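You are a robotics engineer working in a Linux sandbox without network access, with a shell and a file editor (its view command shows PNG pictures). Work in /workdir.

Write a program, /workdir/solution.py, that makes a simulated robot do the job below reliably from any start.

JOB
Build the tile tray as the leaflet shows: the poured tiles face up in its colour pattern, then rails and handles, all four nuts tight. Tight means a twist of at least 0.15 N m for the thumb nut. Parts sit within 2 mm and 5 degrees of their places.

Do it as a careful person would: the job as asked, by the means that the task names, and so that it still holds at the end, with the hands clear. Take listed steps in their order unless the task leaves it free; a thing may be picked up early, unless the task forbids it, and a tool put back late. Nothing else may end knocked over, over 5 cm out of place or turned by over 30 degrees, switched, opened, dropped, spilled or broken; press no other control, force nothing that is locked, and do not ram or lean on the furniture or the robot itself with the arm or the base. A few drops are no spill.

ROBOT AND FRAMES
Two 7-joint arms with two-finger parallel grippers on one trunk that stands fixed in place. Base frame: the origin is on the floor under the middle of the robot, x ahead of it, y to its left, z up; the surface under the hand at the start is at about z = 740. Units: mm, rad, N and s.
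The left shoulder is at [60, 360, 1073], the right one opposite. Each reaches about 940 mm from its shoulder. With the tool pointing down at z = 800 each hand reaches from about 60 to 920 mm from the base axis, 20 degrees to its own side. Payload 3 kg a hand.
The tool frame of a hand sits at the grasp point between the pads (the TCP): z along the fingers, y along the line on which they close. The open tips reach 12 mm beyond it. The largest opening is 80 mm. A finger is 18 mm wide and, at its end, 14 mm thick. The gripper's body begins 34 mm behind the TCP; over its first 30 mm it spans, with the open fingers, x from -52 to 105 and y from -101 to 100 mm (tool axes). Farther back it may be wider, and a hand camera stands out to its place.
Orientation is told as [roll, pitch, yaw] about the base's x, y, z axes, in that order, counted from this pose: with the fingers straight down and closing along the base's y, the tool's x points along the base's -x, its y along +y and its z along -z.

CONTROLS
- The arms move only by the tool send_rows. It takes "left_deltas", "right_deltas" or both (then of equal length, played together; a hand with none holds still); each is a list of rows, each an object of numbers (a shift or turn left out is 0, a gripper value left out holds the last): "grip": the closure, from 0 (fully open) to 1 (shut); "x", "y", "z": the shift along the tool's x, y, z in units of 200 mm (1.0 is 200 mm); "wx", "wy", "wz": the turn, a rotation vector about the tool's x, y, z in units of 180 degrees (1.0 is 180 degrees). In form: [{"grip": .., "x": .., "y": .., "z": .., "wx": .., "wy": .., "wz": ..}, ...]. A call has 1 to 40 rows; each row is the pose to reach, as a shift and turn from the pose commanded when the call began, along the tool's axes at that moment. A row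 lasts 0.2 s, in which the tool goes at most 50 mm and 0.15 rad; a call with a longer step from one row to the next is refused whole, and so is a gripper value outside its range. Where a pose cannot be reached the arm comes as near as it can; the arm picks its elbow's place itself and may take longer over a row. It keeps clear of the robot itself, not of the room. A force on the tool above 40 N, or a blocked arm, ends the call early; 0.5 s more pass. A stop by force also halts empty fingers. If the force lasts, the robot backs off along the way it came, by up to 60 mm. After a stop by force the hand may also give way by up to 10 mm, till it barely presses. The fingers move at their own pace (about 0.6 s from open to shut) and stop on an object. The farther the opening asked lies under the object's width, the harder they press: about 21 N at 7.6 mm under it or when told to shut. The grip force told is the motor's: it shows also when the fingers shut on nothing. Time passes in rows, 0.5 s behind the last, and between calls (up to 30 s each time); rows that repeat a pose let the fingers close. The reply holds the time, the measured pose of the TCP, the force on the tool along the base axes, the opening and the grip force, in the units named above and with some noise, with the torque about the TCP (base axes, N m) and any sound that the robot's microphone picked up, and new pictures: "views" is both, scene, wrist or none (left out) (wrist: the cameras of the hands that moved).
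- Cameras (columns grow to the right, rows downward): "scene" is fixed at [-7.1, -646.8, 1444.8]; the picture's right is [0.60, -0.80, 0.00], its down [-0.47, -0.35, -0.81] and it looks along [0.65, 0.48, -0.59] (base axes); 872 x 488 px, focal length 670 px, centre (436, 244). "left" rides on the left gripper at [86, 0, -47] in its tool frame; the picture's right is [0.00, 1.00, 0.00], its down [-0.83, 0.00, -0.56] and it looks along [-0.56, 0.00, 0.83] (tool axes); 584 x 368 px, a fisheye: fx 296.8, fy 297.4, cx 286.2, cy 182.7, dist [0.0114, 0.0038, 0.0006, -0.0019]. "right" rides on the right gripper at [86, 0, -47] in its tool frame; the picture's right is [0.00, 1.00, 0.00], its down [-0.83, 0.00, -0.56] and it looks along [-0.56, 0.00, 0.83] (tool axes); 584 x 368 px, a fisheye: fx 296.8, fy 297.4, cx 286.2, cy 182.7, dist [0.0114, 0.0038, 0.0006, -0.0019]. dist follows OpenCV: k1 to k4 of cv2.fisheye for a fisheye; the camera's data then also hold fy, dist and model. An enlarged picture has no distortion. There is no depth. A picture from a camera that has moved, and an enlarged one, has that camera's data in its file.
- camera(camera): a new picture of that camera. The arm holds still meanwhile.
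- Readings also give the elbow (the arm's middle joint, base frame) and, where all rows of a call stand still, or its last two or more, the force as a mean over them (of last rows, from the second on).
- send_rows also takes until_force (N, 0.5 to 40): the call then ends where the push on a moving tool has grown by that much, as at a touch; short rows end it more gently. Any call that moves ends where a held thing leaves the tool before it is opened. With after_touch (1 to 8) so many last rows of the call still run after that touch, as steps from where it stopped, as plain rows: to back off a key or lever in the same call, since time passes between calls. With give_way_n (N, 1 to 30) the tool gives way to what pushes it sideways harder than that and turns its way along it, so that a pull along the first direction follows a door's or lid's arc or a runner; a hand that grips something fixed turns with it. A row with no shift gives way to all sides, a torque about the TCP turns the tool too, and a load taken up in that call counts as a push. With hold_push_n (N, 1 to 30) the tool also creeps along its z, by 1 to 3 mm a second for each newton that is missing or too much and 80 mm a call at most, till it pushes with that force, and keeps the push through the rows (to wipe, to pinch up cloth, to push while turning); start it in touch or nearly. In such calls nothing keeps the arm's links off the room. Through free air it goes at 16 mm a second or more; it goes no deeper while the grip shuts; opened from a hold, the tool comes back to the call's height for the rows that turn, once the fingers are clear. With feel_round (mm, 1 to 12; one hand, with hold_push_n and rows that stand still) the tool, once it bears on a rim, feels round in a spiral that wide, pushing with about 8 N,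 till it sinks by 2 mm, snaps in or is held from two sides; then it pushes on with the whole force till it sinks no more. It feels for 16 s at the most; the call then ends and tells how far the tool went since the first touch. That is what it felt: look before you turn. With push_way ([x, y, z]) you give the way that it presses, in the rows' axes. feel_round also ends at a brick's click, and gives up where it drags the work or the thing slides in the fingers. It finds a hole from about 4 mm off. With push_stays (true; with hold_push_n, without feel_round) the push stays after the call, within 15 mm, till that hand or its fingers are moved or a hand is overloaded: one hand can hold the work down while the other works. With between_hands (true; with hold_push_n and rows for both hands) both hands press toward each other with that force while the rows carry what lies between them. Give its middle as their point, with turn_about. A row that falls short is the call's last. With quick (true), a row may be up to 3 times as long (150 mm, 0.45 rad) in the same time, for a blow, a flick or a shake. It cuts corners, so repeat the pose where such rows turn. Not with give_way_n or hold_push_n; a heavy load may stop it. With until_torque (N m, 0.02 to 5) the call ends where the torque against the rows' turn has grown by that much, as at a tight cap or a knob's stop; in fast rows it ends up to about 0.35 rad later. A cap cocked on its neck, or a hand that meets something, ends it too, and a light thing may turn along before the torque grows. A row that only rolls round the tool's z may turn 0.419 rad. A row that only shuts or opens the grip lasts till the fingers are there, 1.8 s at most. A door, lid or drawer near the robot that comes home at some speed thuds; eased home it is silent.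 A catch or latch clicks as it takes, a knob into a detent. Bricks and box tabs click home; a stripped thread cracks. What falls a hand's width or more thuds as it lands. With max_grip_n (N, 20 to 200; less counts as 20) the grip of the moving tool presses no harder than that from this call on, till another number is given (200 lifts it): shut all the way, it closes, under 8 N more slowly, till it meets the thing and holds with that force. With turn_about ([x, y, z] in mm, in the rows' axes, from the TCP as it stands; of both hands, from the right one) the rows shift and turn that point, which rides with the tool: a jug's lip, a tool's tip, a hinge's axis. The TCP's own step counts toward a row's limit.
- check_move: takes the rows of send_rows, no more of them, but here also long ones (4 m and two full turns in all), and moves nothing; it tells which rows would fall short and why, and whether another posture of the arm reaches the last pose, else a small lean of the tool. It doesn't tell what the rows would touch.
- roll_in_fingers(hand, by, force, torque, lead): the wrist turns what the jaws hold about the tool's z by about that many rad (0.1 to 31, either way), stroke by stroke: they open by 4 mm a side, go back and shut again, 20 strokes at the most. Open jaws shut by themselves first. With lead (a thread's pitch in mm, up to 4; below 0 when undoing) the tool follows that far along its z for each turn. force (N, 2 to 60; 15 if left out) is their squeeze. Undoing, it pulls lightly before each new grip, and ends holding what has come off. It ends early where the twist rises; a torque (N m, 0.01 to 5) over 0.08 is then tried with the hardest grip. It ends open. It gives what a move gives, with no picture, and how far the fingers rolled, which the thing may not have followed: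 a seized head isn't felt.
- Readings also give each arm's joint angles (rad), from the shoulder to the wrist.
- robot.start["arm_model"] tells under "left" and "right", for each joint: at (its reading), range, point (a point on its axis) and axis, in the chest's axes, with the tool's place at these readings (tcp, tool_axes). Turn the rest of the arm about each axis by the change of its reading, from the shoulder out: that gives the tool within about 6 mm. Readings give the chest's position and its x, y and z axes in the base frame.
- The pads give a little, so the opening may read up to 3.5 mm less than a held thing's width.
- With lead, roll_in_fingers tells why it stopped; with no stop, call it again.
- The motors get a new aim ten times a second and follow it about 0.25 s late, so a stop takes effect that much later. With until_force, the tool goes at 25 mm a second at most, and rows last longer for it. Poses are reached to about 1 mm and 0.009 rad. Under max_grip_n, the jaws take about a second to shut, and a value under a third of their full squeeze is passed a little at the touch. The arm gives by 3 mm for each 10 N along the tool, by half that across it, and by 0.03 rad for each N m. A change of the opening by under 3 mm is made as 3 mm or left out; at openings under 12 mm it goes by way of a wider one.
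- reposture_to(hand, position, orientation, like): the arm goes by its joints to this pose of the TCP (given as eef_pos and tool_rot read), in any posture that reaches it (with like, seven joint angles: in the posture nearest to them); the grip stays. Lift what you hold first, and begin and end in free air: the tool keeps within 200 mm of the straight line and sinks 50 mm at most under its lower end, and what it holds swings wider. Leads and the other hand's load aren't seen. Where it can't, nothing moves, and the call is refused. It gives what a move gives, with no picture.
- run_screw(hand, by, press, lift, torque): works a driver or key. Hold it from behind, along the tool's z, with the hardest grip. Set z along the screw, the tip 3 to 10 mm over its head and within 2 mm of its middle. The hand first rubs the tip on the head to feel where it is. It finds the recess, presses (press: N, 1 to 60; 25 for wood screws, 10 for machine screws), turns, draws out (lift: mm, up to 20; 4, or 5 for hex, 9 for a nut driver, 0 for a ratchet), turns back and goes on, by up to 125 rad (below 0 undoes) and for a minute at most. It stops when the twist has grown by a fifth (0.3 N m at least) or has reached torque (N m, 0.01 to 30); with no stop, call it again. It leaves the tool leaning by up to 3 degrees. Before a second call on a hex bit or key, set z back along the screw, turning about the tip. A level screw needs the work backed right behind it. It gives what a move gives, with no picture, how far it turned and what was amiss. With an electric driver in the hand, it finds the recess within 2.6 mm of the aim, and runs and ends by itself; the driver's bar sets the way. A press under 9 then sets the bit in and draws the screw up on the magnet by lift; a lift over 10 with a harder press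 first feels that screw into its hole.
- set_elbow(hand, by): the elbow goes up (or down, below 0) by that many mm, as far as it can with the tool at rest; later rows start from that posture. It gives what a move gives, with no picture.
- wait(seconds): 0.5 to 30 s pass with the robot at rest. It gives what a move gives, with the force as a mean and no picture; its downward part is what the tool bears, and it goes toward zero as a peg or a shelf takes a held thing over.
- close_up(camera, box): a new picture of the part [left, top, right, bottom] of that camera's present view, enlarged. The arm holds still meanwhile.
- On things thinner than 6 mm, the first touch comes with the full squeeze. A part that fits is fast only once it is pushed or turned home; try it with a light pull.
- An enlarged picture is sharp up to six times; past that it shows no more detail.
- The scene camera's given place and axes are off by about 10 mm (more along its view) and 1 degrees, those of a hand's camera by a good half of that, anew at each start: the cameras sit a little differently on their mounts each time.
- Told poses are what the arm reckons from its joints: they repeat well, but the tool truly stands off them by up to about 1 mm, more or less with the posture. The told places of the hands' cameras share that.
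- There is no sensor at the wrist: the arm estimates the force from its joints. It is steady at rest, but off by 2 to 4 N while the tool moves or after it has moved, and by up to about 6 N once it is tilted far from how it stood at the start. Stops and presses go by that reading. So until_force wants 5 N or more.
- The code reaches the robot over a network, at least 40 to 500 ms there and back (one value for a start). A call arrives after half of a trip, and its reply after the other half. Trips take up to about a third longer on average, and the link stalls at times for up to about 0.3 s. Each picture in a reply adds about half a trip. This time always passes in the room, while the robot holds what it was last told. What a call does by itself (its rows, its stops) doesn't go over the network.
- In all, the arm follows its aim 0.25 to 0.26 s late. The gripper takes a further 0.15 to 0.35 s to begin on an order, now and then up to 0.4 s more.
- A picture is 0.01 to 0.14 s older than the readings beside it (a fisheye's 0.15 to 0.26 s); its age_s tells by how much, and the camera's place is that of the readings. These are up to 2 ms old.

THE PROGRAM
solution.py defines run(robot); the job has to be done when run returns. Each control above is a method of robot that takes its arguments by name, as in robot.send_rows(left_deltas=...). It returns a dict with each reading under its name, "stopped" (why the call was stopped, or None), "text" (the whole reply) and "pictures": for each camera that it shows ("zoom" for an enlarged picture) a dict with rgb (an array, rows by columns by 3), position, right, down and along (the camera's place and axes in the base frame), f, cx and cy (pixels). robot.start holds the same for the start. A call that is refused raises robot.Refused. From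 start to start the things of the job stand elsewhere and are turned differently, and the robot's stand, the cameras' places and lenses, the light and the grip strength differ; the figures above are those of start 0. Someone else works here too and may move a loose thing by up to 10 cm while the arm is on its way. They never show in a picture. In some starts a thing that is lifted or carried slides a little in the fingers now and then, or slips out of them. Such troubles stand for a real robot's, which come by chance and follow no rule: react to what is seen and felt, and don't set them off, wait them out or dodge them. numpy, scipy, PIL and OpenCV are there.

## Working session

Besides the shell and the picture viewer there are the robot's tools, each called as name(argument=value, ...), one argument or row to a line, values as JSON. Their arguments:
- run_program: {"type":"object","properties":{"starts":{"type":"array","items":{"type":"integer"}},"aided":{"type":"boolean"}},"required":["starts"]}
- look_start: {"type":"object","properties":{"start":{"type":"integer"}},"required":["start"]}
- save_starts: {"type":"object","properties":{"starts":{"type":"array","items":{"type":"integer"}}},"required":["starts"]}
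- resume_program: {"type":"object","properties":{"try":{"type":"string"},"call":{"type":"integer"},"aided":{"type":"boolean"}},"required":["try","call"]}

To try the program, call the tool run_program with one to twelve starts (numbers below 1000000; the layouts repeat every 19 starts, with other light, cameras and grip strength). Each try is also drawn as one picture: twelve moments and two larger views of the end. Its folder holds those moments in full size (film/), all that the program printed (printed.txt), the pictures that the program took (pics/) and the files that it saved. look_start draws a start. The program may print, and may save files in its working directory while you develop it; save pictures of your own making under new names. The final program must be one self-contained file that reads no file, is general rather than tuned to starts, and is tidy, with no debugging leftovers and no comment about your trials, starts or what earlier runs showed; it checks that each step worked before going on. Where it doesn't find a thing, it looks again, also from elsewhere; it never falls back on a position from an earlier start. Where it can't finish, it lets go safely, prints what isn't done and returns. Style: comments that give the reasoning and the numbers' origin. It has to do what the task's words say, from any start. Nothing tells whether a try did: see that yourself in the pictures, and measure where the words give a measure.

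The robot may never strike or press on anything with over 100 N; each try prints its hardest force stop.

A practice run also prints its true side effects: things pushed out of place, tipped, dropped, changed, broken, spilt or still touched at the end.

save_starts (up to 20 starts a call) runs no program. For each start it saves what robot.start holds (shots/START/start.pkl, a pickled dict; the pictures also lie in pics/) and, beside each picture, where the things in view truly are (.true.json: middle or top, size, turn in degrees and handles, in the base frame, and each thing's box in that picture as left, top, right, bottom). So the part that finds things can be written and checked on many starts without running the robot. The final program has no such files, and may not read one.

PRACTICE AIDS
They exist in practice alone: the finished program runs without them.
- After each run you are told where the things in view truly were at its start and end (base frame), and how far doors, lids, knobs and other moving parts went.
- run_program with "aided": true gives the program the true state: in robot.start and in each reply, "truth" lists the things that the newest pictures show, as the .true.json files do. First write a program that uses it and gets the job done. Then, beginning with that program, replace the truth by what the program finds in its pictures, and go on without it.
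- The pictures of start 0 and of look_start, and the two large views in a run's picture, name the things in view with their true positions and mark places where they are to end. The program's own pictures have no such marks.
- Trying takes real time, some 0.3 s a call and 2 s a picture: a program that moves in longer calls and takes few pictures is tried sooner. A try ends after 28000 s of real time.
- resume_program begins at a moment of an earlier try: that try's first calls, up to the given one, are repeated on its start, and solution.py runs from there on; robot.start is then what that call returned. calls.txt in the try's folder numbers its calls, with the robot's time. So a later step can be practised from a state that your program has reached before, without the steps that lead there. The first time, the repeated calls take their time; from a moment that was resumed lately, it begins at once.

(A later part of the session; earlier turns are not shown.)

```bash
cd /workdir && cat src/c_camera.py src/e_arm.py
```

```text
# ----------------------------------------------------------------------------
# Pictures
# ----------------------------------------------------------------------------

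class View:
    """A hand camera's picture, with the tool's pose and opening at that moment."""

    def __init__(self, picture, tool, mount, gap):
        self.rgb = np.ascontiguousarray(picture["rgb"])
        self.size = np.array(self.rgb.shape[1::-1])
        self.focal = np.array([picture["f"], picture.get("fy", picture["f"])], float)
        self.centre = np.array([picture["cx"], picture["cy"]], float)
        self.dist = np.asarray(picture["dist"], float) if picture.get("model") == "fisheye" else None
        self.tool = tool
        self.hand = [(finger_shape(round(gap)), tool)]  # the bodies that ride with the camera
        self.pose = tool @ mount  # the camera's

    @property
    def eye(self):
        return self.pose[:3, 3]

    def _bend(self, angle):
        square, k = angle * angle, self.dist
        return 1 + square * (k[0] + square * (k[1] + square * (k[2] + square * k[3])))

    def project(self, points):
        local = (np.asarray(points, float) - self.eye) @ self.pose[:3, :3]
        if self.dist is None:
            scale = 1 / np.maximum(local[..., 2], 1e-3)
        else:
            radius = np.hypot(local[..., 0], local[..., 1]) + 1e-9
            angle = np.minimum(np.arctan2(radius, local[..., 2]), 1.6)
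            scale = angle * self._bend(angle) / radius
        return local[..., :2] * scale[..., None] * self.focal + self.centre

    def rays(self, pixels):
        flat = (np.asarray(pixels, float) - self.centre) / self.focal
        if self.dist is None:
            ahead = np.ones(flat.shape[:-1])
        else:
            bent = angle = np.hypot(flat[..., 0], flat[..., 1]) + 1e-9
            for _ in range(3):
                angle = bent / self._bend(angle)
            ahead = bent / np.tan(angle)
        return unit(np.concatenate([flat, ahead[..., None]], -1)) @ self.pose[:3, :3].T

    def on_level(self, pixels, z):
        rays = self.rays(pixels)
        return self.eye + rays * ((z - self.eye[2]) / np.minimum(rays[..., 2], -1e-3))[..., None]

    def shows(self, pixels, margin=2):
        inside = np.all((pixels >= margin) & (pixels <= self.size - 1 - margin), -1)
        if self.dist is not None:  # a fisheye's corners are black beyond about 325 px
            inside &= np.linalg.norm(pixels - self.centre, axis=-1) < 318 - margin
        return inside

    def colours(self, pixels):
        pixels = np.asarray(pixels, np.float32)
        return cv2.remap(self.rgb, pixels[..., 0], pixels[..., 1], cv2.INTER_LINEAR,
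                         borderMode=cv2.BORDER_REPLICATE)

    @cached_property
    def materials(self):
        """For each pixel the material with the nearest typical colour."""
        tints = tint(cv2.GaussianBlur(self.rgb, (0, 0), 0.8))
        samples, table = tints[::4, ::4].reshape(-1, 3), TABLE_TINT
        for _ in range(3):
            near = np.linalg.norm((samples - table)[:, :2], axis=1) < 0.12
            if near.mean() > 0.05:
                table = np.median(samples[near], 0)
        numbers, colours = zip(*SORTED)
        typical = (tint(colours) - tint(colours[0]) + table).astype(np.float32)
        return np.array(numbers)[(2 * tints @ typical.T - (typical ** 2).sum(1)).argmax(-1)]


def tint(rgb):
    """Redness, blueness and (weighted low, since shadows change it) brightness, as logarithms:
    differences between two tints don't depend on a camera's exposure and colour cast."""
    logs = np.log(np.asarray(rgb, np.float32) + 15)  # the offset keeps grain in the dark small
    return np.stack([logs[..., 0] - logs[..., 1], logs[..., 2] - logs[..., 1], 0.35 * logs.mean(-1)], -1)


TINTS = tint([colours[:2] for colours in PALETTE.values()]).reshape(-1, 3)
SORTED = [(MATERIAL[name], colour) for name in list(PALETTE)[:MATERIAL["steel"]] for colour in PALETTE[name]]
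TABLE_TINT = np.array([-0.16, -0.18, 1.67])  # the hand cameras' casts move it by about 0.05


# ----------------------------------------------------------------------------
# Fitting a shape's edges to a picture
# ----------------------------------------------------------------------------

def cast(scene, eye, rays):
    """Distance and look of the first thing along each ray; scene: (shape, pose) pairs."""
    depth = np.full(len(rays), np.inf)
    look = np.zeros(len(rays), int)  # the table's, where no shape is hit
    for shape, pose in scene:
        own_eye, own_rays = (eye - pose[:3, 3]) @ pose[:3, :3], rays @ pose[:3, :3]
        for solid in shape:
            toward = solid.middle - own_eye
            near = np.flatnonzero(toward @ toward - (own_rays @ toward) ** 2 < solid.radius ** 2)
            if len(near):
                reach, face = solid.entry(own_eye, own_rays[near])
                first = reach < depth[near]
                depth[near[first]], look[near[first]] = reach[first], solid.looks(pose)[face[first]]
    return depth, look


class Outline:
    """Points on those edges of a shape that a view should show as a change of colour."""

    def __init__(self, view, shape, pose, around, spacing=5.0):
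        eye = apply(inverse(pose), view.eye)
        points, tangents, owners = [], [], []
        for number, solid in enumerate(shape):
            front = (solid.planes[:, :3] @ eye > solid.planes[:, 3])[solid.edge_faces]
            looks = solid.looks(pose)[solid.edge_faces]
            wanted = (front[:, 0] != front[:, 1]) | (front.all(1) & (looks[:, 0] != looks[:, 1]))
            ends = solid.corners[solid.edges[wanted]]
            pixels = view.project(apply(pose, ends))
            counts = np.clip(np.round(np.linalg.norm(pixels[:, 1] - pixels[:, 0], axis=1) / spacing), 1, 120)
            for (a, b), count in zip(ends, counts.astype(int)):
                points.append(a + (b - a) * ((np.arange(count) + 0.5) / count)[:, None])
                tangents.append(np.tile(unit(b - a), (count, 1)))
                owners.append(np.full(count, number))
        points, tangents, owners = map(np.concatenate, (points, tangents, owners))
        world = apply(pose, points)
        pixels = view.project(world)
        along = unit(view.project(apply(pose, points + 0.1 * tangents)) - pixels)
        keep = view.shows(pixels, 5)
        points, owners, world, pixels, along = (a[keep] for a in (points, owners, world, pixels, along))
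        normals = along[:, ::-1] * [1, -1]

        # What lies 1.5 px to either side tells which change to expect; fingers spoil a wider band.
        steps = np.array([0.0, -1.5, 1.5, -7.0, 7.0])[:, None, None]
        rays = view.rays(pixels + steps * normals).reshape(-1, 3)
        scene = [(shape, pose), *around, *view.hand]
        depth, look = (a.reshape(5, -1) for a in cast(scene, view.eye, rays))
        change = TINTS[look[2]] - TINTS[look[1]]
        keep = ((depth[0] > np.linalg.norm(world - view.eye, axis=1) - 1.0)
                & (look // 2 != MATERIAL["robot"]).all(0)
                & (np.linalg.norm(change, axis=1) > 0.12))
        self.view = view
        self.points, self.owners, self.pixels = points[keep], owners[keep], pixels[keep]
        self.normals, self.change = normals[keep], change[keep]

    def __len__(self):
        return len(self.points)

    def search(self, span):
        """Finds for each point the three likeliest edges within `span` px along its normal."""
        reach = int(np.ceil(span)) + 3
        offsets = np.arange(-reach, reach + 1.0)
        line = self.pixels[:, None] + offsets[:, None] * self.normals[:, None]
        along = (self.normals[:, ::-1] * [1, -1])[:, None]
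        profile = tint(np.mean([self.view.colours(line + side * along) for side in (-1.5, 0, 1.5)], 0))
        slope = ndimage.gaussian_filter1d(profile, 1.0, axis=1, order=1, mode="nearest")
        size = np.linalg.norm(self.change, axis=1)[:, None]
        rise = np.maximum(np.einsum("nsc,nc->ns", slope, self.change) / size, 0)
        rise *= self.view.shows(line)
        # A blurred step of the expected size has a slope of about 0.3 of it per pixel.
        score = np.minimum(rise / (0.3 * size), 1) * (rise / (np.linalg.norm(slope, axis=2) + 1e-6)) ** 2
        before, here, after = rise[:, :-2], rise[:, 1:-1], rise[:, 2:]
        score = score[:, 1:-1] * ((here > before) & (here >= after))
        place = offsets[1:-1] + 0.5 * (before - after) / np.minimum(before - 2 * here + after, -1e-9)
        best = np.argsort(-score * np.exp(-0.5 * (offsets[1:-1] / reach) ** 2), axis=1)[:, :3]
        self.scores = np.take_along_axis(score, best, 1)
        self.offsets = np.clip(np.take_along_axis(place, best, 1), -reach, reach)

    def shift(self, pose):
        """How far along their normals the points move when the shape takes this pose (px)."""
        return ((self.view.project(apply(pose, self.points)) - self.pixels) * self.normals).sum(1)

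    def pull(self, shift, blur):
        """Toward which offset the edges near `shift` pull each point, and how surely."""
        weights = self.scores ** 2 * np.exp(-0.5 * ((self.offsets - shift[:, None]) / blur) ** 2)
        total = weights.sum(1)
        return (weights * self.offsets).sum(1) / (total + 1e-9), total / (total + 0.1)

    def support(self, pose):
        """Which points have a clear edge within 1.5 px."""
        return ((np.abs(self.offsets - self.shift(pose)[:, None]) < 1.5) & (self.scores > 0.2)).any(1)


# How far a thing is likely to shift (mm) and turn (rad) along its own axes: a fit's prior.
ON_TABLE = np.array([20, 20, 0, 0, 0, 0.4])
FREE = np.array([20, 20, 20, 0.4, 0.4, 0.4])


def nudged(pose, step):
    return pose @ frame(step[:3], turn(step[3:]))


def fit(view, shape, pose, around=(), freedom=ON_TABLE, spans=(4.0, 1.5)):
    """Moves a shape onto its edges in a view, searching `spans` (mm) round it in turn.
    Returns the pose and the share of the expected edge that was found."""
    basis = np.diag(freedom)[np.flatnonzero(freedom)]
    first, total = pose, np.zeros(len(basis))
    for span in spans:
        outline = Outline(view, shape, pose, around)
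        if len(outline) < 8:
            return pose, 0.0
        scale = view.focal[0] / np.median(np.linalg.norm(apply(pose, outline.points) - view.eye, axis=1))
        reach = np.clip(span * scale, 3, 60)
        outline.search(reach * 1.3)
        slope = np.column_stack([outline.shift(nudged(first, (total + 1e-3 * e) @ basis)) / 1e-3
                                 for e in np.eye(len(basis))])
        # The points of one edge share its bias, so each counts as no surer than 1.5 mm.
        weight = 1 / (0.5 + (1.5 * scale) ** 2)
        step = np.zeros(len(basis))
        for share in np.repeat(np.linspace(0, 1, 7), 2):  # from a wide pull to a narrow one
            target, sure = outline.pull(slope @ step, (0.7 * reach) ** (1 - share) * 0.8 ** share)
            weighed = slope.T * sure * weight
            step = np.linalg.solve(weighed @ slope + np.eye(len(basis)), weighed @ target - total)
        total = total + step
        pose = nudged(first, total @ basis)
    return pose, float(outline.support(pose).mean())


# ----------------------------------------------------------------------------
# The arms
# ----------------------------------------------------------------------------

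# The hand camera in the tool's frame as the robot's description gives it.
MOUNT = frame((86, 0, -47), np.array([[0, 1, 0], [-0.8268, 0, -0.5624], [-0.5624, 0, 0.8268]]).T)
OPEN = 80.0


class Mishap(Exception):
    """A step went wrong in a way that looking again may mend."""


class Unfinished(Exception):
    """The job can't go on."""


class Arm:
    def __init__(self, robot, readings, name):
        self.robot, self.readings, self.name = robot, readings, name
        self.side = 1 if name == "left" else -1
        self.shoulder = np.array([60.0, 360.0 * self.side, 1073.0])
        self.mount = MOUNT
        self.lens = robot.start["pictures"][name]
        self.home = upright((330, 520 * self.side, 1060))  # out of the other arm's way
        self.thing = self.held = None  # the part in the fingers, and its pose in the tool's frame
        self.forget_aim()

    def call(self, control, **arguments):
        try:
            reply = getattr(self.robot, control)(**arguments)
        except self.robot.Refused as refusal:
            raise Mishap(f"{control} was refused: {refusal}") from refusal
        self.readings.update(reply)
        return reply

    @property
    def pose(self):
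        axes = Rotation.from_euler("xyz", self.readings[self.name + "_tool_rot"]).as_matrix() @ DOWN
        return frame(self.readings[self.name + "_eef_pos"], axes)

    @property
    def gap(self):
        return float(self.readings[self.name + "_finger_gap"])

    # -- what the arm can reach

    def azimuth(self, position):
        return np.arctan2(position[1] - self.shoulder[1], position[0] - self.shoulder[0])

    def yaw_middle(self, position):
        """The yaw that puts the last joint in the middle of its range."""
        return self.azimuth(position) - self.side * np.pi / 4

    def coordinates(self, pose):
        """Position, lean (a level rotation vector) and yaw, counted as the last joint turns:
        a straight line in these never takes that joint through its stop."""
        axis = np.cross(-UP, pose[:3, 2])
        lean = unit(axis) * np.arctan2(np.linalg.norm(axis), -pose[2, 2])
        middle = self.yaw_middle(pose[:3, 3])
        yaw = middle + wrap(yaw_of(turn(-lean) @ pose[:3, :3] @ DOWN) - middle)
        return np.array([*pose[:3, 3], *lean[:2], yaw])

    @staticmethod
    def pose_at(coordinates):
        return frame(coordinates[:3], turn((*coordinates[3:5], 0)) @ turn((0, 0, coordinates[5])) @ DOWN)

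    def spare_reach(self, positions, way=-UP):
        """How many mm the arm could still stretch with its fingers pointing that way. By arm_model the
        wrist lies 207 mm behind the TCP, 88 mm off the tool's axis and at most 719 mm from the shoulder."""
        offset = self.shoulder - (positions - 207 * way)
        along = offset @ way
        return 719 - np.hypot(along, np.sqrt(np.abs((offset ** 2).sum(-1) - along ** 2)) - 88)

    def twist(self, pose):
        return abs(self.coordinates(pose)[5] - self.yaw_middle(pose[:3, 3]))

    def reaches(self, pose):
        """The last joint turns 2.86 rad either way; the elbow's swing uses up to 0.35 of that."""
        return 6 < self.spare_reach(pose[:3, 3], pose[:3, 2]) < 500 and self.twist(pose) < 2.5

    # -- moving

    def forget_aim(self):
        """Rows count from the commanded pose, which no reading tells. Each free move lands about
        0.4 mm and 3 mrad off it at random, so a running mean of the landings finds it."""
        self.aim, self.landings = self.pose, 1

    def path(self, start, stations, step):
        """Poses through the stations, at most `step` mm and 0.14 rad apart."""
        poses, here = [], self.coordinates(start)
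        for station in stations:
            there = self.coordinates(station)
            change = there - here
            count = max(np.linalg.norm(change[:3]) / step, np.linalg.norm(change[3:]) / 0.14, 1)
            poses += [self.pose_at(here + change * share) for share in np.linspace(0, 1, int(np.ceil(count)) + 1)[1:]]
            here = there
        return poses

    def rows(self, poses, gap=None):
        back, rows = inverse(self.aim), []
        for pose in poses:
            step = back @ pose
            values = [*step[:3, 3] / 200, *turn_of(step[:3, :3]) / np.pi]
            rows.append(dict(zip(("x", "y", "z", "wx", "wy", "wz"), map(float, values))))
            if gap is not None:
                rows[-1]["grip"] = float(np.clip(1 - gap / OPEN, 0, 1))
        return rows

    def send(self, stations, step, gap=None, **options):
        """Goes through the stations; tells why it was stopped early, or None."""
        poses = self.path(self.aim, stations, step)
        for first in range(0, len(poses), 40):
            batch = poses[first:first + 40]
            stopped = self.call("send_rows", **{self.name + "_deltas": self.rows(batch, gap)}, **options)["stopped"]
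            if stopped:
                self.forget_aim()
                return stopped
            self.aim = batch[-1]
        return None

    def move(self, *stations, step=45.0, gap=None):
        """A move through free air."""
        stopped = self.send(stations, step, gap)
        if stopped:
            raise Mishap(stopped)
        miss = inverse(self.aim) @ self.pose
        miss = np.concatenate([miss[:3, 3], turn_of(miss[:3, :3])])
        if np.linalg.norm(miss[:3]) > 6 or np.linalg.norm(miss[3:]) > 0.05:
            self.forget_aim()
            raise Mishap(f"the {self.name} arm fell short")
        self.landings += 1
        self.aim = nudged(self.aim, miss / min(self.landings, 6))

    def feel(self, goal, step, force):
        """A slow move that ends at a touch; tells whether there was one."""
        stopped = self.send([goal], step, until_force=force)
        if stopped and "force" not in stopped:
            raise Mishap(stopped)
        return bool(stopped)

    def set_gap(self, gap):
        self.call("send_rows", **{self.name + "_deltas": [{"grip": float(np.clip(1 - gap / OPEN, 0, 1))}]})

    # -- looking

    def view(self, picture):
        view = View(picture, self.pose, self.mount, self.gap)
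        if self.thing:
            self.thing.pose = view.tool @ self.held
        return view

    def look(self):
        """The camera's whole picture, in which a held part counts as part of the hand."""
        view = self.view(self.call("camera", camera=self.name)["pictures"][self.name])
        if self.thing:
            view.hand.append((masking_shape(self.thing.kind), self.thing.pose))
        return view

    def zoom(self, points):
        """An enlarged picture that shows these points."""
        lens = self.view(self.lens)
        pixels = lens.project(points)
        low, high = np.maximum(pixels.min(0) - 4, 0), np.minimum(pixels.max(0) + 4, lens.size)
        if (high - low).min() < 20:
            low, high = np.zeros(2), lens.size
        box = [int(value) for value in (*low, *high)]
        return self.view(self.call("close_up", camera=self.name, box=box)["pictures"]["zoom"])

    def vantage(self, point, distance, swing=0.0, pitch=0.25, aside=0.0):
        """A tool pose whose camera looks at a point, `swing` off the line from the shoulder.
        Where that is out of reach it looks more flatly, and so from nearer to the robot."""
        for flatter in np.arange(0, 0.8, 0.08):
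            tool = upright((0, 0, 0), self.azimuth(point) + swing * (1 - flatter), pitch - flatter)
            camera = tool @ self.mount
            tool = shifted(tool, point - apply(camera, (aside, 0, distance)))
            if self.spare_reach(tool[:3, 3], tool[:3, 2]) > 15:
                break
        return tool
```

```bash
cd /workdir && cat src/d_table.py
```

```text
# ----------------------------------------------------------------------------
# Finding things
# ----------------------------------------------------------------------------

def ringed(z, length, width, x=0.0, ring=7.0):
    """A top face, and with a negative weight the band round it."""
    inner, outer = length * width, (length + 2 * ring) * (width + 2 * ring)
    against = 0.5 / (outer - inner)
    return [(z, rectangle(length, width, x), 1 + against * inner),
            (z, rectangle(length + 2 * ring, width + 2 * ring, x), -against * outer)]


# What a thing looks like from above: (height, outline, weight) patches, and the yaws to try (degrees).
TEMPLATES = {
    "tray": (ringed(FLOOR, 258, 204, ring=12), range(0, 180, 4)),
    "leaflet": ([(0, rectangle(410, 20, 0, 12), 1.0), (0, rectangle(410, 14, 0, -9), -0.7),
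                 (0, rectangle(14, 12, -224, 2), -0.3), (0, rectangle(14, 12, 224, 2), -0.3)], range(-136, -43, 2)),
    "rail": (ringed(RAIL_HEIGHT, 258, 18, ring=9), range(0, 180, 2)),
    "handle": ([(z, outline, weight * share)
                for share, *face in ((0.5, HANDLE_HEIGHT, 100, 18), (0.25, HANDLE_FOOT, 42, 18, 81),
                                     (0.25, HANDLE_FOOT, 42, 18, -81))
                for z, outline, weight in ringed(*face)], range(0, 180, 3)),
    "nut": (ringed(NUT_HEIGHT - 1, 17, 17, ring=9), [0]),
    **{colour: (ringed(TILE_HEIGHT, TILE_WIDTH, TILE_WIDTH), range(0, 90, 6)) for colour in COLOURS},
}
# The materials that speak for a thing: its own first, then those that blur and glare turn it into.
MARKS = {
    "tray": {"wood": 1, "walnut": 1, "orange": 1, "white": 0.6, "magenta": 0.8, "teal": 0.8, "purple": 0.8},
    "leaflet": {"white": 1},
    "rail": {"walnut": 1, "white": 0.6, "wood": 0.6},
    "handle": {"strap": 1, "white": 0.5},
    "nut": {"brass": 1, "wood": 0.6, "orange": 0.5},
    "orange": {"orange": 1, "wood": 0.8, "walnut": 0.5, "white": 0.3},
    **{colour: {colour: 1, "white": 0.3} for colour in ("magenta", "teal", "purple")},
}
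CELL = 3.0     # mm, of the plans in which templates are matched
RANGE = 640.0  # farther off, a fisheye's pixel covers over 2 mm and the view is too flat


@lru_cache(maxsize=None)
def kernels(kind, degrees):
    """A template turned by a yaw, as one correlation kernel for each height."""
    patches = TEMPLATES[kind][0]
    turned = [outline @ turn((0, 0, np.radians(degrees)))[:2, :2].T / CELL for _, outline, _ in patches]
    half = np.ceil(np.abs(np.vstack(turned)).max(0)).astype(int) + 1
    layers = {}
    for (z, _, weight), outline in zip(patches, turned):
        fine = np.zeros((2 * half[::-1] + 1) * 4, np.float32)
        cv2.fillConvexPoly(fine, np.round((outline + half + 0.5) * 4 - 0.5).astype(np.int32), 1)
        patch = cv2.resize(fine, None, fx=0.25, fy=0.25, interpolation=cv2.INTER_AREA)
        layers[z] = layers.get(z, 0) + patch * (weight / patch.sum())
    return layers


def plan(views, masks, low, high, z):
    """The mean of the views' masks, drawn from above at one height. NaN marks hidden pixels."""
    x, y = np.meshgrid(np.arange(low[0], high[0], CELL), np.arange(low[1], high[1], CELL))
    total, count = np.zeros((2, *x.shape), np.float32)
    for view, mask in zip(views, masks):
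        pixels = view.project(np.stack([x, y, np.full_like(x, z)], -1)).astype(np.float32)
        values = cv2.remap(mask.astype(np.float32), pixels[..., 0], pixels[..., 1], cv2.INTER_LINEAR)
        seen = view.shows(pixels) & ~np.isnan(values)
        total += np.where(seen, values, 0)
        count += seen
    return total / np.maximum(count, 1)


def matches(views, masks, kind, least):
    """Poses on the table at which a thing's template scores at least so much, the best first."""
    patches, yaws = TEMPLATES[kind]
    spots = np.vstack([view.on_level(np.argwhere(mask[::3, ::3] > 0.55)[:, ::-1] * 3, TABLE_Z + patches[0][0])
                       for view, mask in zip(views, masks)])[:, :2]
    if len(spots) < 4:
        return []
    low, high = spots.min(0) - 30, spots.max(0) + 30
    plans = {z: plan(views, masks, low, high, TABLE_Z + z) for z in kernels(kind, 0)}
    if plans[patches[0][0]].sum() * CELL ** 2 < least * cv2.contourArea(patches[0][1].astype(np.float32)):
        return []
    best, best_yaw = np.zeros((2, *plans[patches[0][0]].shape))
    for yaw in yaws:
        score = sum(cv2.filter2D(plans[z], -1, kernel, borderType=cv2.BORDER_CONSTANT)
                    for z, kernel in kernels(kind, yaw).items())
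        best_yaw[score > best] = yaw
        best = np.maximum(best, score)
    peaks = np.argwhere((best >= least) & (best == ndimage.maximum_filter(best, 7)))
    return [level(*(low + CELL * peak[::-1]), TABLE_Z, np.radians(best_yaw[tuple(peak)]))
            for peak in sorted(peaks, key=lambda peak: -best[tuple(peak)])[:12]]


@lru_cache(maxsize=None)
def face_points(kind):
    """Points spread over a thing's top faces."""
    steps = np.linspace(-0.8, 0.8, 5)
    return np.array([[*(outline.mean(0) + (outline[2] - outline.mean(0)) * (a, b)), z]
                     for z, outline, weight in TEMPLATES[kind][0] if weight > 0 for a in steps for b in steps])


def marked(view, kind):
    """For each pixel how much it speaks for a kind of thing."""
    return np.array([MARKS[kind].get(name, 0.0) for name in PALETTE], np.float32)[view.materials]


class Thing:
    """Something on the table; `freedom` tells how a fit may move it."""

    def __init__(self, kind, pose, freedom=ON_TABLE):
        self.kind, self.pose, self.freedom = kind, pose, freedom

    @property
    def body(self):
        return SHAPES[self.kind], self.pose

    @property
    def corners(self):
        return apply(self.pose, CORNERS[self.kind])

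    @property
    def points(self):
        return np.vstack([self.corners, apply(self.pose, face_points(self.kind))])


class Relief:
    """The height of some bodies over each mm of the table, grown sideways by a margin."""

    LOW, SIZE = np.array([100, -1000]), np.array([1200, 2000])

    def __init__(self, bodies, margin):
        self.heights = np.full(self.SIZE, TABLE_Z, np.float32)
        for shape, pose in bodies:
            for solid in shape:
                corners = apply(pose, solid.corners)[:, :2]
                (x0, y0), (x1, y1) = self.cells(corners.min(0) - margin), self.cells(corners.max(0) + margin) + 1
                tops = solid.top(pose, np.mgrid[x0:x1, y0:y1].reshape(2, -1).T + self.LOW, margin)
                patch = self.heights[x0:x1, y0:y1]
                np.maximum(patch, tops.reshape(patch.shape), out=patch)

    def fill(self, height):
        np.maximum(self.heights, TABLE_Z + height, out=self.heights)

    def cells(self, points):
        return np.clip(np.round(points[..., :2] - self.LOW).astype(int), 0, self.SIZE - 1)

    def under(self, points):
        cells = self.cells(points)
        return self.heights[cells[..., 0], cells[..., 1]]

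    def clearance(self, points):
        """How far these points could still sink."""
        return float((points[..., 2] - self.under(points)).min())


class Table:
    """What is known to stand on the table, kept up to date from pictures."""

    def __init__(self):
        self.outline = self.tray = self.leaflet = None
        self.loose, self.in_hand = [], []
        self.built = []  # the tray's filled places

    def bodies(self, *without):
        things = [thing for thing in (self.tray, self.leaflet, *self.loose) if thing and thing not in without]
        return ([thing.body for thing in things]
                + [(SHAPES[place.kind], self.tray.pose @ place.pose) for place in self.built if place not in without])

    def relief(self, margin, *without):
        relief = Relief(self.bodies(*without), margin)
        if self.outline is not None:  # the wall stands right behind the table
            relief.heights[int(self.outline[:, 0].max() + 10 - Relief.LOW[0]):] = 2000
        return relief

    def inside(self, spots):
        """How far inside the table's edge these spots lie."""
        inward = unit(np.roll(self.outline, -1, 0) - self.outline)[:, ::-1] * [-1, 1]
        return (np.asarray(spots)[..., :2] @ inward.T - (self.outline * inward).sum(1)).min(-1)

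    def missing(self):
        """The kinds of which fewer are known than the kit has."""
        known = self.loose + self.in_hand + self.built
        return Counter(place.kind for place in PLACES) - Counter(part.kind for part in known)

    def expected(self, view, bodies):
        """The material that every third pixel should show; "paper" also stands for all beyond
        the table, and "robot" for all that is too far off to judge."""
        width, height = view.size
        pixels = np.stack(np.meshgrid(np.arange(1, width + 2, 3), np.arange(1, height + 2, 3)), -1)
        materials = cast([*bodies, *view.hand], view.eye, view.rays(pixels).reshape(-1, 3))[1] // 2
        materials = materials.reshape(pixels.shape[:2])
        if self.outline is not None:
            spots = view.on_level(pixels, TABLE_Z + 8)
            materials[(materials == 0) & (self.inside(spots) < -8)] = MATERIAL["paper"]
            materials[np.linalg.norm(spots - view.eye, axis=-1) > RANGE] = MATERIAL["robot"]
        return materials

    @staticmethod
    def enlarged(view, coarse, grow=1):
        """A mask made from `expected`, grown by some of its cells and brought to the picture's size."""
        coarse = ndimage.maximum_filter(coarse, 2 * grow + 1)
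        return coarse.repeat(3, 0).repeat(3, 1)[:view.size[1], :view.size[0]]

    def unexplained(self, view, kind, expected):
        """For each pixel how much it speaks for a thing of this kind that isn't known yet.
        On the bare table all of the kind's marks count, on other things only its own material."""
        own = MATERIAL[next(iter(MARKS[kind]))]
        mask = np.where(self.enlarged(view, (expected != 0) & (expected != MATERIAL["paper"])),
                        view.materials == own, marked(view, kind))
        mask *= ~self.enlarged(view, (expected == own) | (expected == MATERIAL["paper"]))
        return np.where(self.enlarged(view, expected == MATERIAL["robot"]), np.nan, mask)

    def find_outline(self, views):
        """The table's edge: the hull of the largest green patch."""
        self.outline, low, high = None, np.array([200, -1000]), np.array([1300, 1000])
        masks = [np.where(self.enlarged(view, self.expected(view, []) != 0), np.nan, view.materials == 0)
                 for view in views]
        green = cv2.morphologyEx((plan(views, masks, low, high, TABLE_Z) > 0.6).astype(np.uint8),
                                 cv2.MORPH_OPEN, np.ones((7, 7), np.uint8))
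        patches, count = ndimage.label(green)
        if count:
            cells = np.argwhere(patches == 1 + np.bincount(patches[patches > 0] - 1).argmax())[:, ::-1]
            self.outline = low + CELL * cv2.convexHull(cells.astype(np.int32))[:, 0]

    def find_large(self, views, kind):
        """The tray or the leaflet: the best match whose edges some view bears out."""
        masks = [self.unexplained(view, kind, self.expected(view, [])) for view in views]
        for pose in matches(views, masks, kind, 0.4):
            if self.inside(pose[:3, 3]) > 80:  # else it is the wall behind the table
                shape = SHAPES[kind]
                parts = self.built if kind == "tray" else []
                fits = [fit(view, assembly(tuple(parts)) if parts else shape, pose, spans=(14, 8, 4, 2)) for view in views]
                found = [support * len(Outline(view, shape, pose, [])) for view, (pose, support) in zip(views, fits)]
                pose, support = fits[np.argmax(found)]
                if support > 0.5:
                    return Thing(kind, pose)
        return None

    @staticmethod
    def sight(view, thing, around):
        """The share of a thing's top that a view should show, and how much that part looks like it."""
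        points = apply(thing.pose, face_points(thing.kind))
        pixels, distances = view.project(points), np.linalg.norm(points - view.eye, axis=1)
        depth = cast([*around, thing.body, *view.hand], view.eye, unit(points - view.eye))[0]
        shown = view.shows(pixels, 4) & (depth > distances - 4) & (distances < RANGE)
        if not shown.any():
            return 0.0, 0.0
        columns, rows = pixels[shown].round().astype(int).T
        return shown.mean(), marked(view, thing.kind)[rows, columns].mean()

    def best_view(self, views, thing):
        """The nearest view with all of a thing in its frame and most of it unhidden, if any."""
        around, best, highest = self.bodies(thing), None, 0
        for view in views:
            shown = self.sight(view, thing, around)[0] * view.shows(view.project(thing.corners), 6).all()
            worth = shown / np.linalg.norm(view.eye - thing.pose[:3, 3])
            if shown > 0.7 and worth > highest:
                best, highest = view, worth
        return best

    def confirm(self, view, thing, spans):
        """Refits a thing; tells whether edges and colour bear it out there."""
        around = self.bodies(thing)
        pose, support = fit(view, *thing.body, around, thing.freedom, spans)
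        shown, likeness = self.sight(view, Thing(thing.kind, pose), around)
        # A nut's flanks mirror the table and teal is close to its green: their outlines are faint.
        if shown < 0.3 or likeness < 0.4 or support < {"nut": 0.25, "teal": 0.4}.get(thing.kind, 0.55):
            return False
        thing.pose = pose
        return True

    def observe(self, views):
        """Follows the loose parts that the views show, drops those that are gone and adds new ones."""
        for thing in list(self.loose):
            view = self.best_view(views, thing)
            if view is None:
                sights = [self.sight(view, thing, self.bodies(thing)) for view in views]
                gone = any(shown > 0.35 and likeness < 0.25 for shown, likeness in sights)
            else:
                gone = not self.confirm(view, thing, (5, 2))
            if gone:
                self.loose.remove(thing)
        for kind in self.missing():
            expected = [self.expected(view, self.bodies()) for view in views]
            masks = [self.unexplained(view, kind, materials) for view, materials in zip(views, expected)]
            for pose in matches(views, masks, kind, 0.35):
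                if kind in self.missing():
                    self.add(views, Thing(kind, pose))

    def add(self, views, thing):
        """Takes up a matched thing if a fit bears it out and it is none of the known ones."""
        view = self.best_view(views, thing)
        if view is not None and self.confirm(view, thing, (9, 4, 2)):
            rays = unit(apply(thing.pose, face_points(thing.kind)) - view.eye)
            alike = [body for body in self.bodies() if body[0] is SHAPES[thing.kind]]
            if np.isfinite(cast(alike, view.eye, rays)[0]).mean() < 0.4:
                self.loose.append(thing)
```

```bash
cd /workdir && cat src/f_plan.py
```

```text
# ----------------------------------------------------------------------------
# Choosing grips and spots
# ----------------------------------------------------------------------------

# width:    between the pads
# tips:     the fingertips' height over the part's underside
# offsets:  of a grip from the part's middle toward the camera. Only the first is used for mounting:
#           it brings a bar's nearer hole under the camera.
# symmetry: in how many yaws the part looks the same
# entry:    the underside's height over its seat where it first meets a ridge or a stud
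# drop:     from how high over its seat it still falls into place
Handling = namedtuple("Handling", "width tips offsets symmetry entry drop")
HANDLING = {
    "rail": Handling(17.7, 6.0, (50, 25, 0, -25, -50, 80, -80, 105, -105), 2, STUD_TOP - FLOOR, 8.0),
    "handle": Handling(17.8, 26.0, (28, 0, -28, 40, -40), 2, STUD_TOP - FLOOR - RAIL_HEIGHT, 4.0),
    "nut": Handling(20.8, 5.0, (0,), 12, STUD_TOP - FLOOR - RAIL_HEIGHT - HANDLE_FOOT, 2.0),
    # A shallow grip lets a tile sink between the ridges before the tips meet its neighbours.
    **dict.fromkeys(COLOURS, Handling(TILE_WIDTH, TILE_HEIGHT - 4.5, (0, 12, -12, 20, -20), 4, 6.0, 5.5)),
}
SLACKS = (8, 5, 3)  # mm between each open finger and a part, the roomiest first

# tool: where the hand grips; pose: the part's, chosen among its symmetries to face the hand
Grip = namedtuple("Grip", "cost arm thing pose tool opening")
# The part is to end within reach of one of the takers, and off the reserved bodies' ground.
Move = namedtuple("Move", "grip takers reserved")


@lru_cache(maxsize=None)
def hand_points(gap):
    """The hand's underside in the tool's frame. The fingers flare from 14 to 26 mm; the body and
    the camera are drawn 3 to 5 mm oversize. At 7 mm apart, no stud slips between the points."""
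    profile = ((0, TIP), (5, TIP), (10, TIP), (14.3, TIP), (18, -8), (22, -14), (26, -20))
    fingers = [(x, side * (gap / 2 + out), z) for side in (-1, 1) for x in np.linspace(-9, 9, 5) for out, z in profile]
    body = [(x, y, -31) for x in range(-56, 113, 7) for y in range(-105, 106, 7) if x < 45 or abs(y) <= 35]
    return np.array(fingers + body)


def symmetric(kind, pose):
    count = HANDLING[kind].symmetry if kind in HANDLING else 2
    return [pose @ level(0, 0, 0, 2 * np.pi * number / count) for number in range(count)]


@lru_cache(maxsize=None)
def grip_poses(kind, for_mounting):
    """(cost, tool pose in the part's frame) pairs. Leaning gains reach and lifts the hand's body
    off a neighbour, but such a grip only serves to move a part to a better spot."""
    handling, poses = HANDLING[kind], []
    pitches, rolls, offsets = [0.0], [0.0], handling.offsets[:1]
    if not for_mounting:
        pitches, offsets = [0.0, 0.2, -0.2, 0.36, -0.36, 0.5, -0.5, 0.65], handling.offsets
        rolls = [0.0, 0.18, -0.18, 0.33, -0.33] if kind in ("rail", "handle") else rolls
    for offset, pitch, roll in itertools.product(offsets, pitches, rolls):
        axes = turn((0, pitch, 0)) @ turn((roll, 0, 0)) @ DOWN
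        lowest = 9 * abs(np.sin(pitch)) + 28 * abs(np.sin(roll))  # a tip's corner under the tips' middle
        tips = np.array([-offset, 0, max(handling.tips, lowest + 2)])
        cost = 2 * abs(pitch) + 4 * abs(roll) + (offset / CORNERS[kind][:, 0].max()) ** 2
        poses.append((cost, frame(tips - TIP * axes[:, 2], axes)))
    return poses


def as_held(pose, tool):
    """The part's pose in the tool's frame once the pads have centred it and turned it square."""
    found = inverse(tool) @ pose
    pitch = np.arctan2(found[0, 2], -found[2, 2])
    axes = turn((0, -pitch, 0)) @ DOWN
    return frame(found[:3, 3] * (1, 0, 1), axes)


class Planner:
    """Weighs grips and spots against reach and the room that the hand needs."""

    def __init__(self, table, arms):
        self.table, self.arms = table, arms
        self.trying = None  # the tool pose at which a hand is at work
        self.failed = []    # those at which something went wrong

    def strain(self, arm, tool):
        """The cost of a tool pose: infinite out of reach, higher near the limits or after a failure."""
        if not arm.reaches(tool):
            return np.inf
        repeats = sum(np.abs(tool - other).max() < 8 and np.abs(tool - other)[:3, :3].max() < 0.1 for other in self.failed)
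        return max(0, 1 - arm.spare_reach(tool[:3, 3], tool[:3, 2]) / 40) + max(0, arm.twist(tool) - 1.6) + repeats

    def opening(self, relief, tool, width):
        """The roomiest opening with which the hand can come straight down to a pose, if any."""
        gaps = (round(width + 2 * slack) for slack in SLACKS)
        return next((gap for gap in gaps if relief.clearance(apply(tool, hand_points(gap))) > 0), None)

    def grips(self, thing, for_mounting, ignoring=()):
        relief, width = self.table.relief(2, thing, *ignoring), HANDLING[thing.kind].width
        for pose, (cost, grip) in itertools.product(symmetric(thing.kind, thing.pose), grip_poses(thing.kind, for_mounting)):
            tool = pose @ grip
            opening = self.opening(relief, tool, width)
            for arm in self.arms if opening else ():
                total = cost + self.strain(arm, tool) + (width + 2 * SLACKS[0] - opening) / 10
                if total < np.inf:
                    yield Grip(total, arm, thing, pose, tool, opening)

    @staticmethod
    def drop(relief, kind, tool):
        """How far over its seat a part has to be let go so that the opening fingers touch nothing."""
        return max(0.5 - relief.clearance(apply(tool, hand_points(round(HANDLING[kind].width + 8)))), 1.0)

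    def seat(self, arm, held, place, relief, leeway=0.0):
        """The best of a place's symmetric poses for a part held like this, as (cost, pose)."""
        options = [(np.inf, None)]
        for pose in symmetric(place.kind, self.table.tray.pose @ place.pose):
            tool = pose @ inverse(held)
            if self.drop(relief, place.kind, tool) <= HANDLING[place.kind].drop + leeway:
                options.append((self.strain(arm, tool) + 0.1 * arm.twist(tool), pose))
        return min(options, key=lambda option: option[0])

    def mounting_grip(self, place):
        """The best grip that takes a part to this place in one go, if any."""
        options = []
        for thing in self.table.loose:
            if thing.kind == place.kind:
                relief = self.table.relief(2, thing)
                for grip in self.grips(thing, True):
                    cost, _ = self.seat(grip.arm, as_held(grip.pose, grip.tool), place, relief)
                    options.append(grip._replace(cost=grip.cost + cost + apart(grip.tool, grip.arm.aim) / 1000))
        return min((grip for grip in options if grip.cost < np.inf), key=lambda grip: grip.cost, default=None)

    def resting_poses(self, thing, takers, reserved):
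        """Poses on the bare table with room for the fingers, within the takers' reach, the best first."""
        heights = Relief([*self.table.bodies(thing), *reserved], 0)
        # A hand's body passes over all that is under 45 mm high, and needs 115 mm beside the rest.
        room, headroom = (cv2.distanceTransform((heights.heights < TABLE_Z + z).astype(np.uint8), cv2.DIST_L2, 5)
                          for z in (1, 45))
        spots = np.mgrid[300:900:20, -700:700:20, :1].reshape(3, -1).T + UP * TABLE_Z
        spots = spots[np.max([arm.spare_reach(spots) for arm in takers], 0) > 25]
        half_length, half_width = CORNERS[thing.kind].max(0)[:2]
        spine = np.linspace(-1, 1, 13)[:, None] * [half_length - half_width, 0, 0]
        options = []
        for yaw in np.arange(-6, 6) * np.pi / 6:
            points = spots[:, None] + spine @ turn((0, 0, yaw)).T
            x, y = np.moveaxis(heights.cells(points), -1, 0)
            spare = np.minimum(room[x, y], self.table.inside(points)).min(1) - 1.42 * half_width
            costs = (np.linalg.norm(spots - thing.pose[:3, 3], axis=1) / 400 + np.maximum(30 - spare, 0) / 10
                     + np.maximum(115 - headroom[x, y].min(1), 0) / 20 + 0.1 * abs(wrap(yaw - yaw_of(thing.pose))))
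            options += [(cost, *spot, yaw) for cost, spot in zip(costs[spare > 8], spots[spare > 8])]
        return [level(*option[1:]) for option in sorted(options)[:1500]]

    def rest(self, arm, held, poses, relief, width):
        """The first of the poses in which an arm can set down a part held like this, if any."""
        tools = ((pose, pose @ inverse(held)) for pose in poses)
        return next((pose for pose, tool in tools if self.strain(arm, tool) < 0.8 and self.opening(relief, tool, width)), None)

    def move(self, things, takers, reserved):
        """The best way to take one of the things to a free spot, if any."""
        grips = sorted((grip for thing in things for grip in self.grips(thing, False)),
                       key=lambda grip: grip.cost + 0.3 * (grip.arm not in takers))
        for grip in grips[:12]:
            poses = self.resting_poses(grip.thing, takers, reserved)
            if self.rest(grip.arm, as_held(grip.pose, grip.tool), poses, self.table.relief(2, grip.thing),
                         HANDLING[grip.thing.kind].width) is not None:
                return Move(grip, takers, reserved)
        return None

    def freeing_move(self, things, takers, reserved=()):
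        """A move of one of the things, or else of a part that is in the way of the best grips on them."""
        move = self.move(things, takers, reserved)
        if move:
            return move
        grips = [grip for thing in things for grip in self.grips(thing, False, self.table.loose)]
        for grip in sorted(grips, key=lambda grip: grip.cost)[:6]:
            hand = apply(grip.tool, hand_points(round(HANDLING[grip.thing.kind].width + 2 * SLACKS[-1])))
            in_the_way = [other for other in self.table.loose
                          if other is not grip.thing and Relief([other.body], 2).clearance(hand) <= 0]
            ground = [prism(circle(240), 0, 5, "robot")], level(*grip.tool[:2, 3], TABLE_Z)
            move = self.move(in_the_way, self.arms, [*reserved, ground])
            if move:
                return move
        return None

    def takers(self, place):
        """The arms that reach a place."""
        return [arm for arm in self.arms if arm.spare_reach(apply(self.table.tray.pose, place[1:4])) > 10]

    def leaflet_distance(self, points):
        local = apply(inverse(self.table.leaflet.pose), points)[..., :2]
        return np.linalg.norm(np.maximum(np.abs(local - (0, 97)) - (210, 97), 0), axis=-1)

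    def workable(self, places):
        """Whether some arm reaches each of the places, with room to turn the hand beside the leaflet:
        it sweeps 115 mm, and at its height the sheet has leant back by 30 mm."""
        points = apply(self.table.tray.pose, [place[1:4] for place in places])
        return all(self.takers(place) for place in places) and self.leaflet_distance(points).min() > 92

    def tray_grips(self):
        """Grips for sliding the tray: on an end rail, or on the handle over it."""
        relief, tray = self.table.relief(0), self.table.tray
        for end, along, yaw, pitch in itertools.product((-1, 1), (0, 35, -35), (0.5, -0.5), (0, 0.2, -0.2, 0.36, -0.36)):
            top = relief.under(apply(tray.pose, (end * STUD_X, along, 0))) - TABLE_Z
            pose = tray.pose @ level(end * STUD_X, along, 0, yaw * np.pi)
            axes = turn((0, pitch, 0)) @ DOWN
            tool = pose @ frame(UP * (top - 7 + 9 * abs(np.sin(pitch))) - TIP * axes[:, 2], axes)
            opening = self.opening(relief, tool, 19)
            for arm in self.arms if opening else ():
                cost = self.strain(arm, tool) + 2 * abs(pitch) + abs(along) / 100
                if cost < np.inf:
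                    yield Grip(cost, arm, tray, tray.pose, tool, opening)

    def tray_move(self, places):
        """Where to slide the tray so that these places can be worked: (grip, goal, parts in the way)."""
        table, tray = self.table, self.table.tray.pose
        goals = np.array([level(x, y, TABLE_Z, yaw_of(tray) + change) for x in range(440, 800, 12)
                          for y in range(-200, 201, 20) for change in np.linspace(-0.4, 0.4, 5)])

        def carried(points):
            return np.einsum("gij,pj->gpi", goals[:, :3, :3], points) + goals[:, None, :3, 3]

        points = carried([place[1:4] for place in places])
        reached = np.array([arm.spare_reach(points) > 25 for arm in self.arms])
        # A place costs a change of hands unless an arm that reaches it also reaches parts of its kind.
        shares = np.array([[np.mean([arm.spare_reach(thing.pose[:3, 3]) > 0 for thing in table.loose
                                     if thing.kind == place.kind] or [0]) for place in places] for arm in self.arms])
        costs = (1 - (reached * shares[:, None]).max(0)).sum(1) + np.linalg.norm(goals[:, :3, 3] - tray[:3, 3], axis=1) / 100
        costs += np.abs(wrap(np.arctan2(goals[:, 1, 0], goals[:, 0, 0]) - yaw_of(tray)))
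        good = (reached.any(0).all(1) & (self.leaflet_distance(points).min(1) > 108)
                & (table.inside(carried(CORNERS["tray"][:4])).min(1) > 15))
        options = []
        for cost, goal in sorted(zip(costs[good], goals[good]), key=lambda option: option[0])[:400]:
            in_the_way = [thing for thing in table.loose if swept(tray, goal, thing.points)]
            options.append((cost + 1.5 * len(in_the_way), goal, in_the_way))
        grips = sorted(self.tray_grips(), key=lambda grip: grip.cost)
        for _, goal, in_the_way in sorted(options, key=lambda option: option[0]):
            for grip in grips:
                if self.strain(grip.arm, goal @ inverse(tray) @ grip.tool) < 0.8:
                    return grip, goal, in_the_way
        raise Unfinished("there is no spot for the tray within reach")


def between(start, goal, count=5):
    """Level poses from one to the other."""
    change = wrap(yaw_of(goal) - yaw_of(start))
    return [level(*(start + (goal - start) * share)[:3, 3], yaw_of(start) + change * share)
            for share in np.linspace(0, 1, count)]


def swept(start, goal, points):
    """Whether the sliding tray would come within 18 mm of these points (and nearer than it is now)."""
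    gaps = [(np.abs(apply(inverse(pose), points)[:, :2]) - CORNERS["tray"].max(0)[:2]).max(1).min()
            for pose in between(start, goal)]
    return min(gaps) < min(18, gaps[0] - 2)
```

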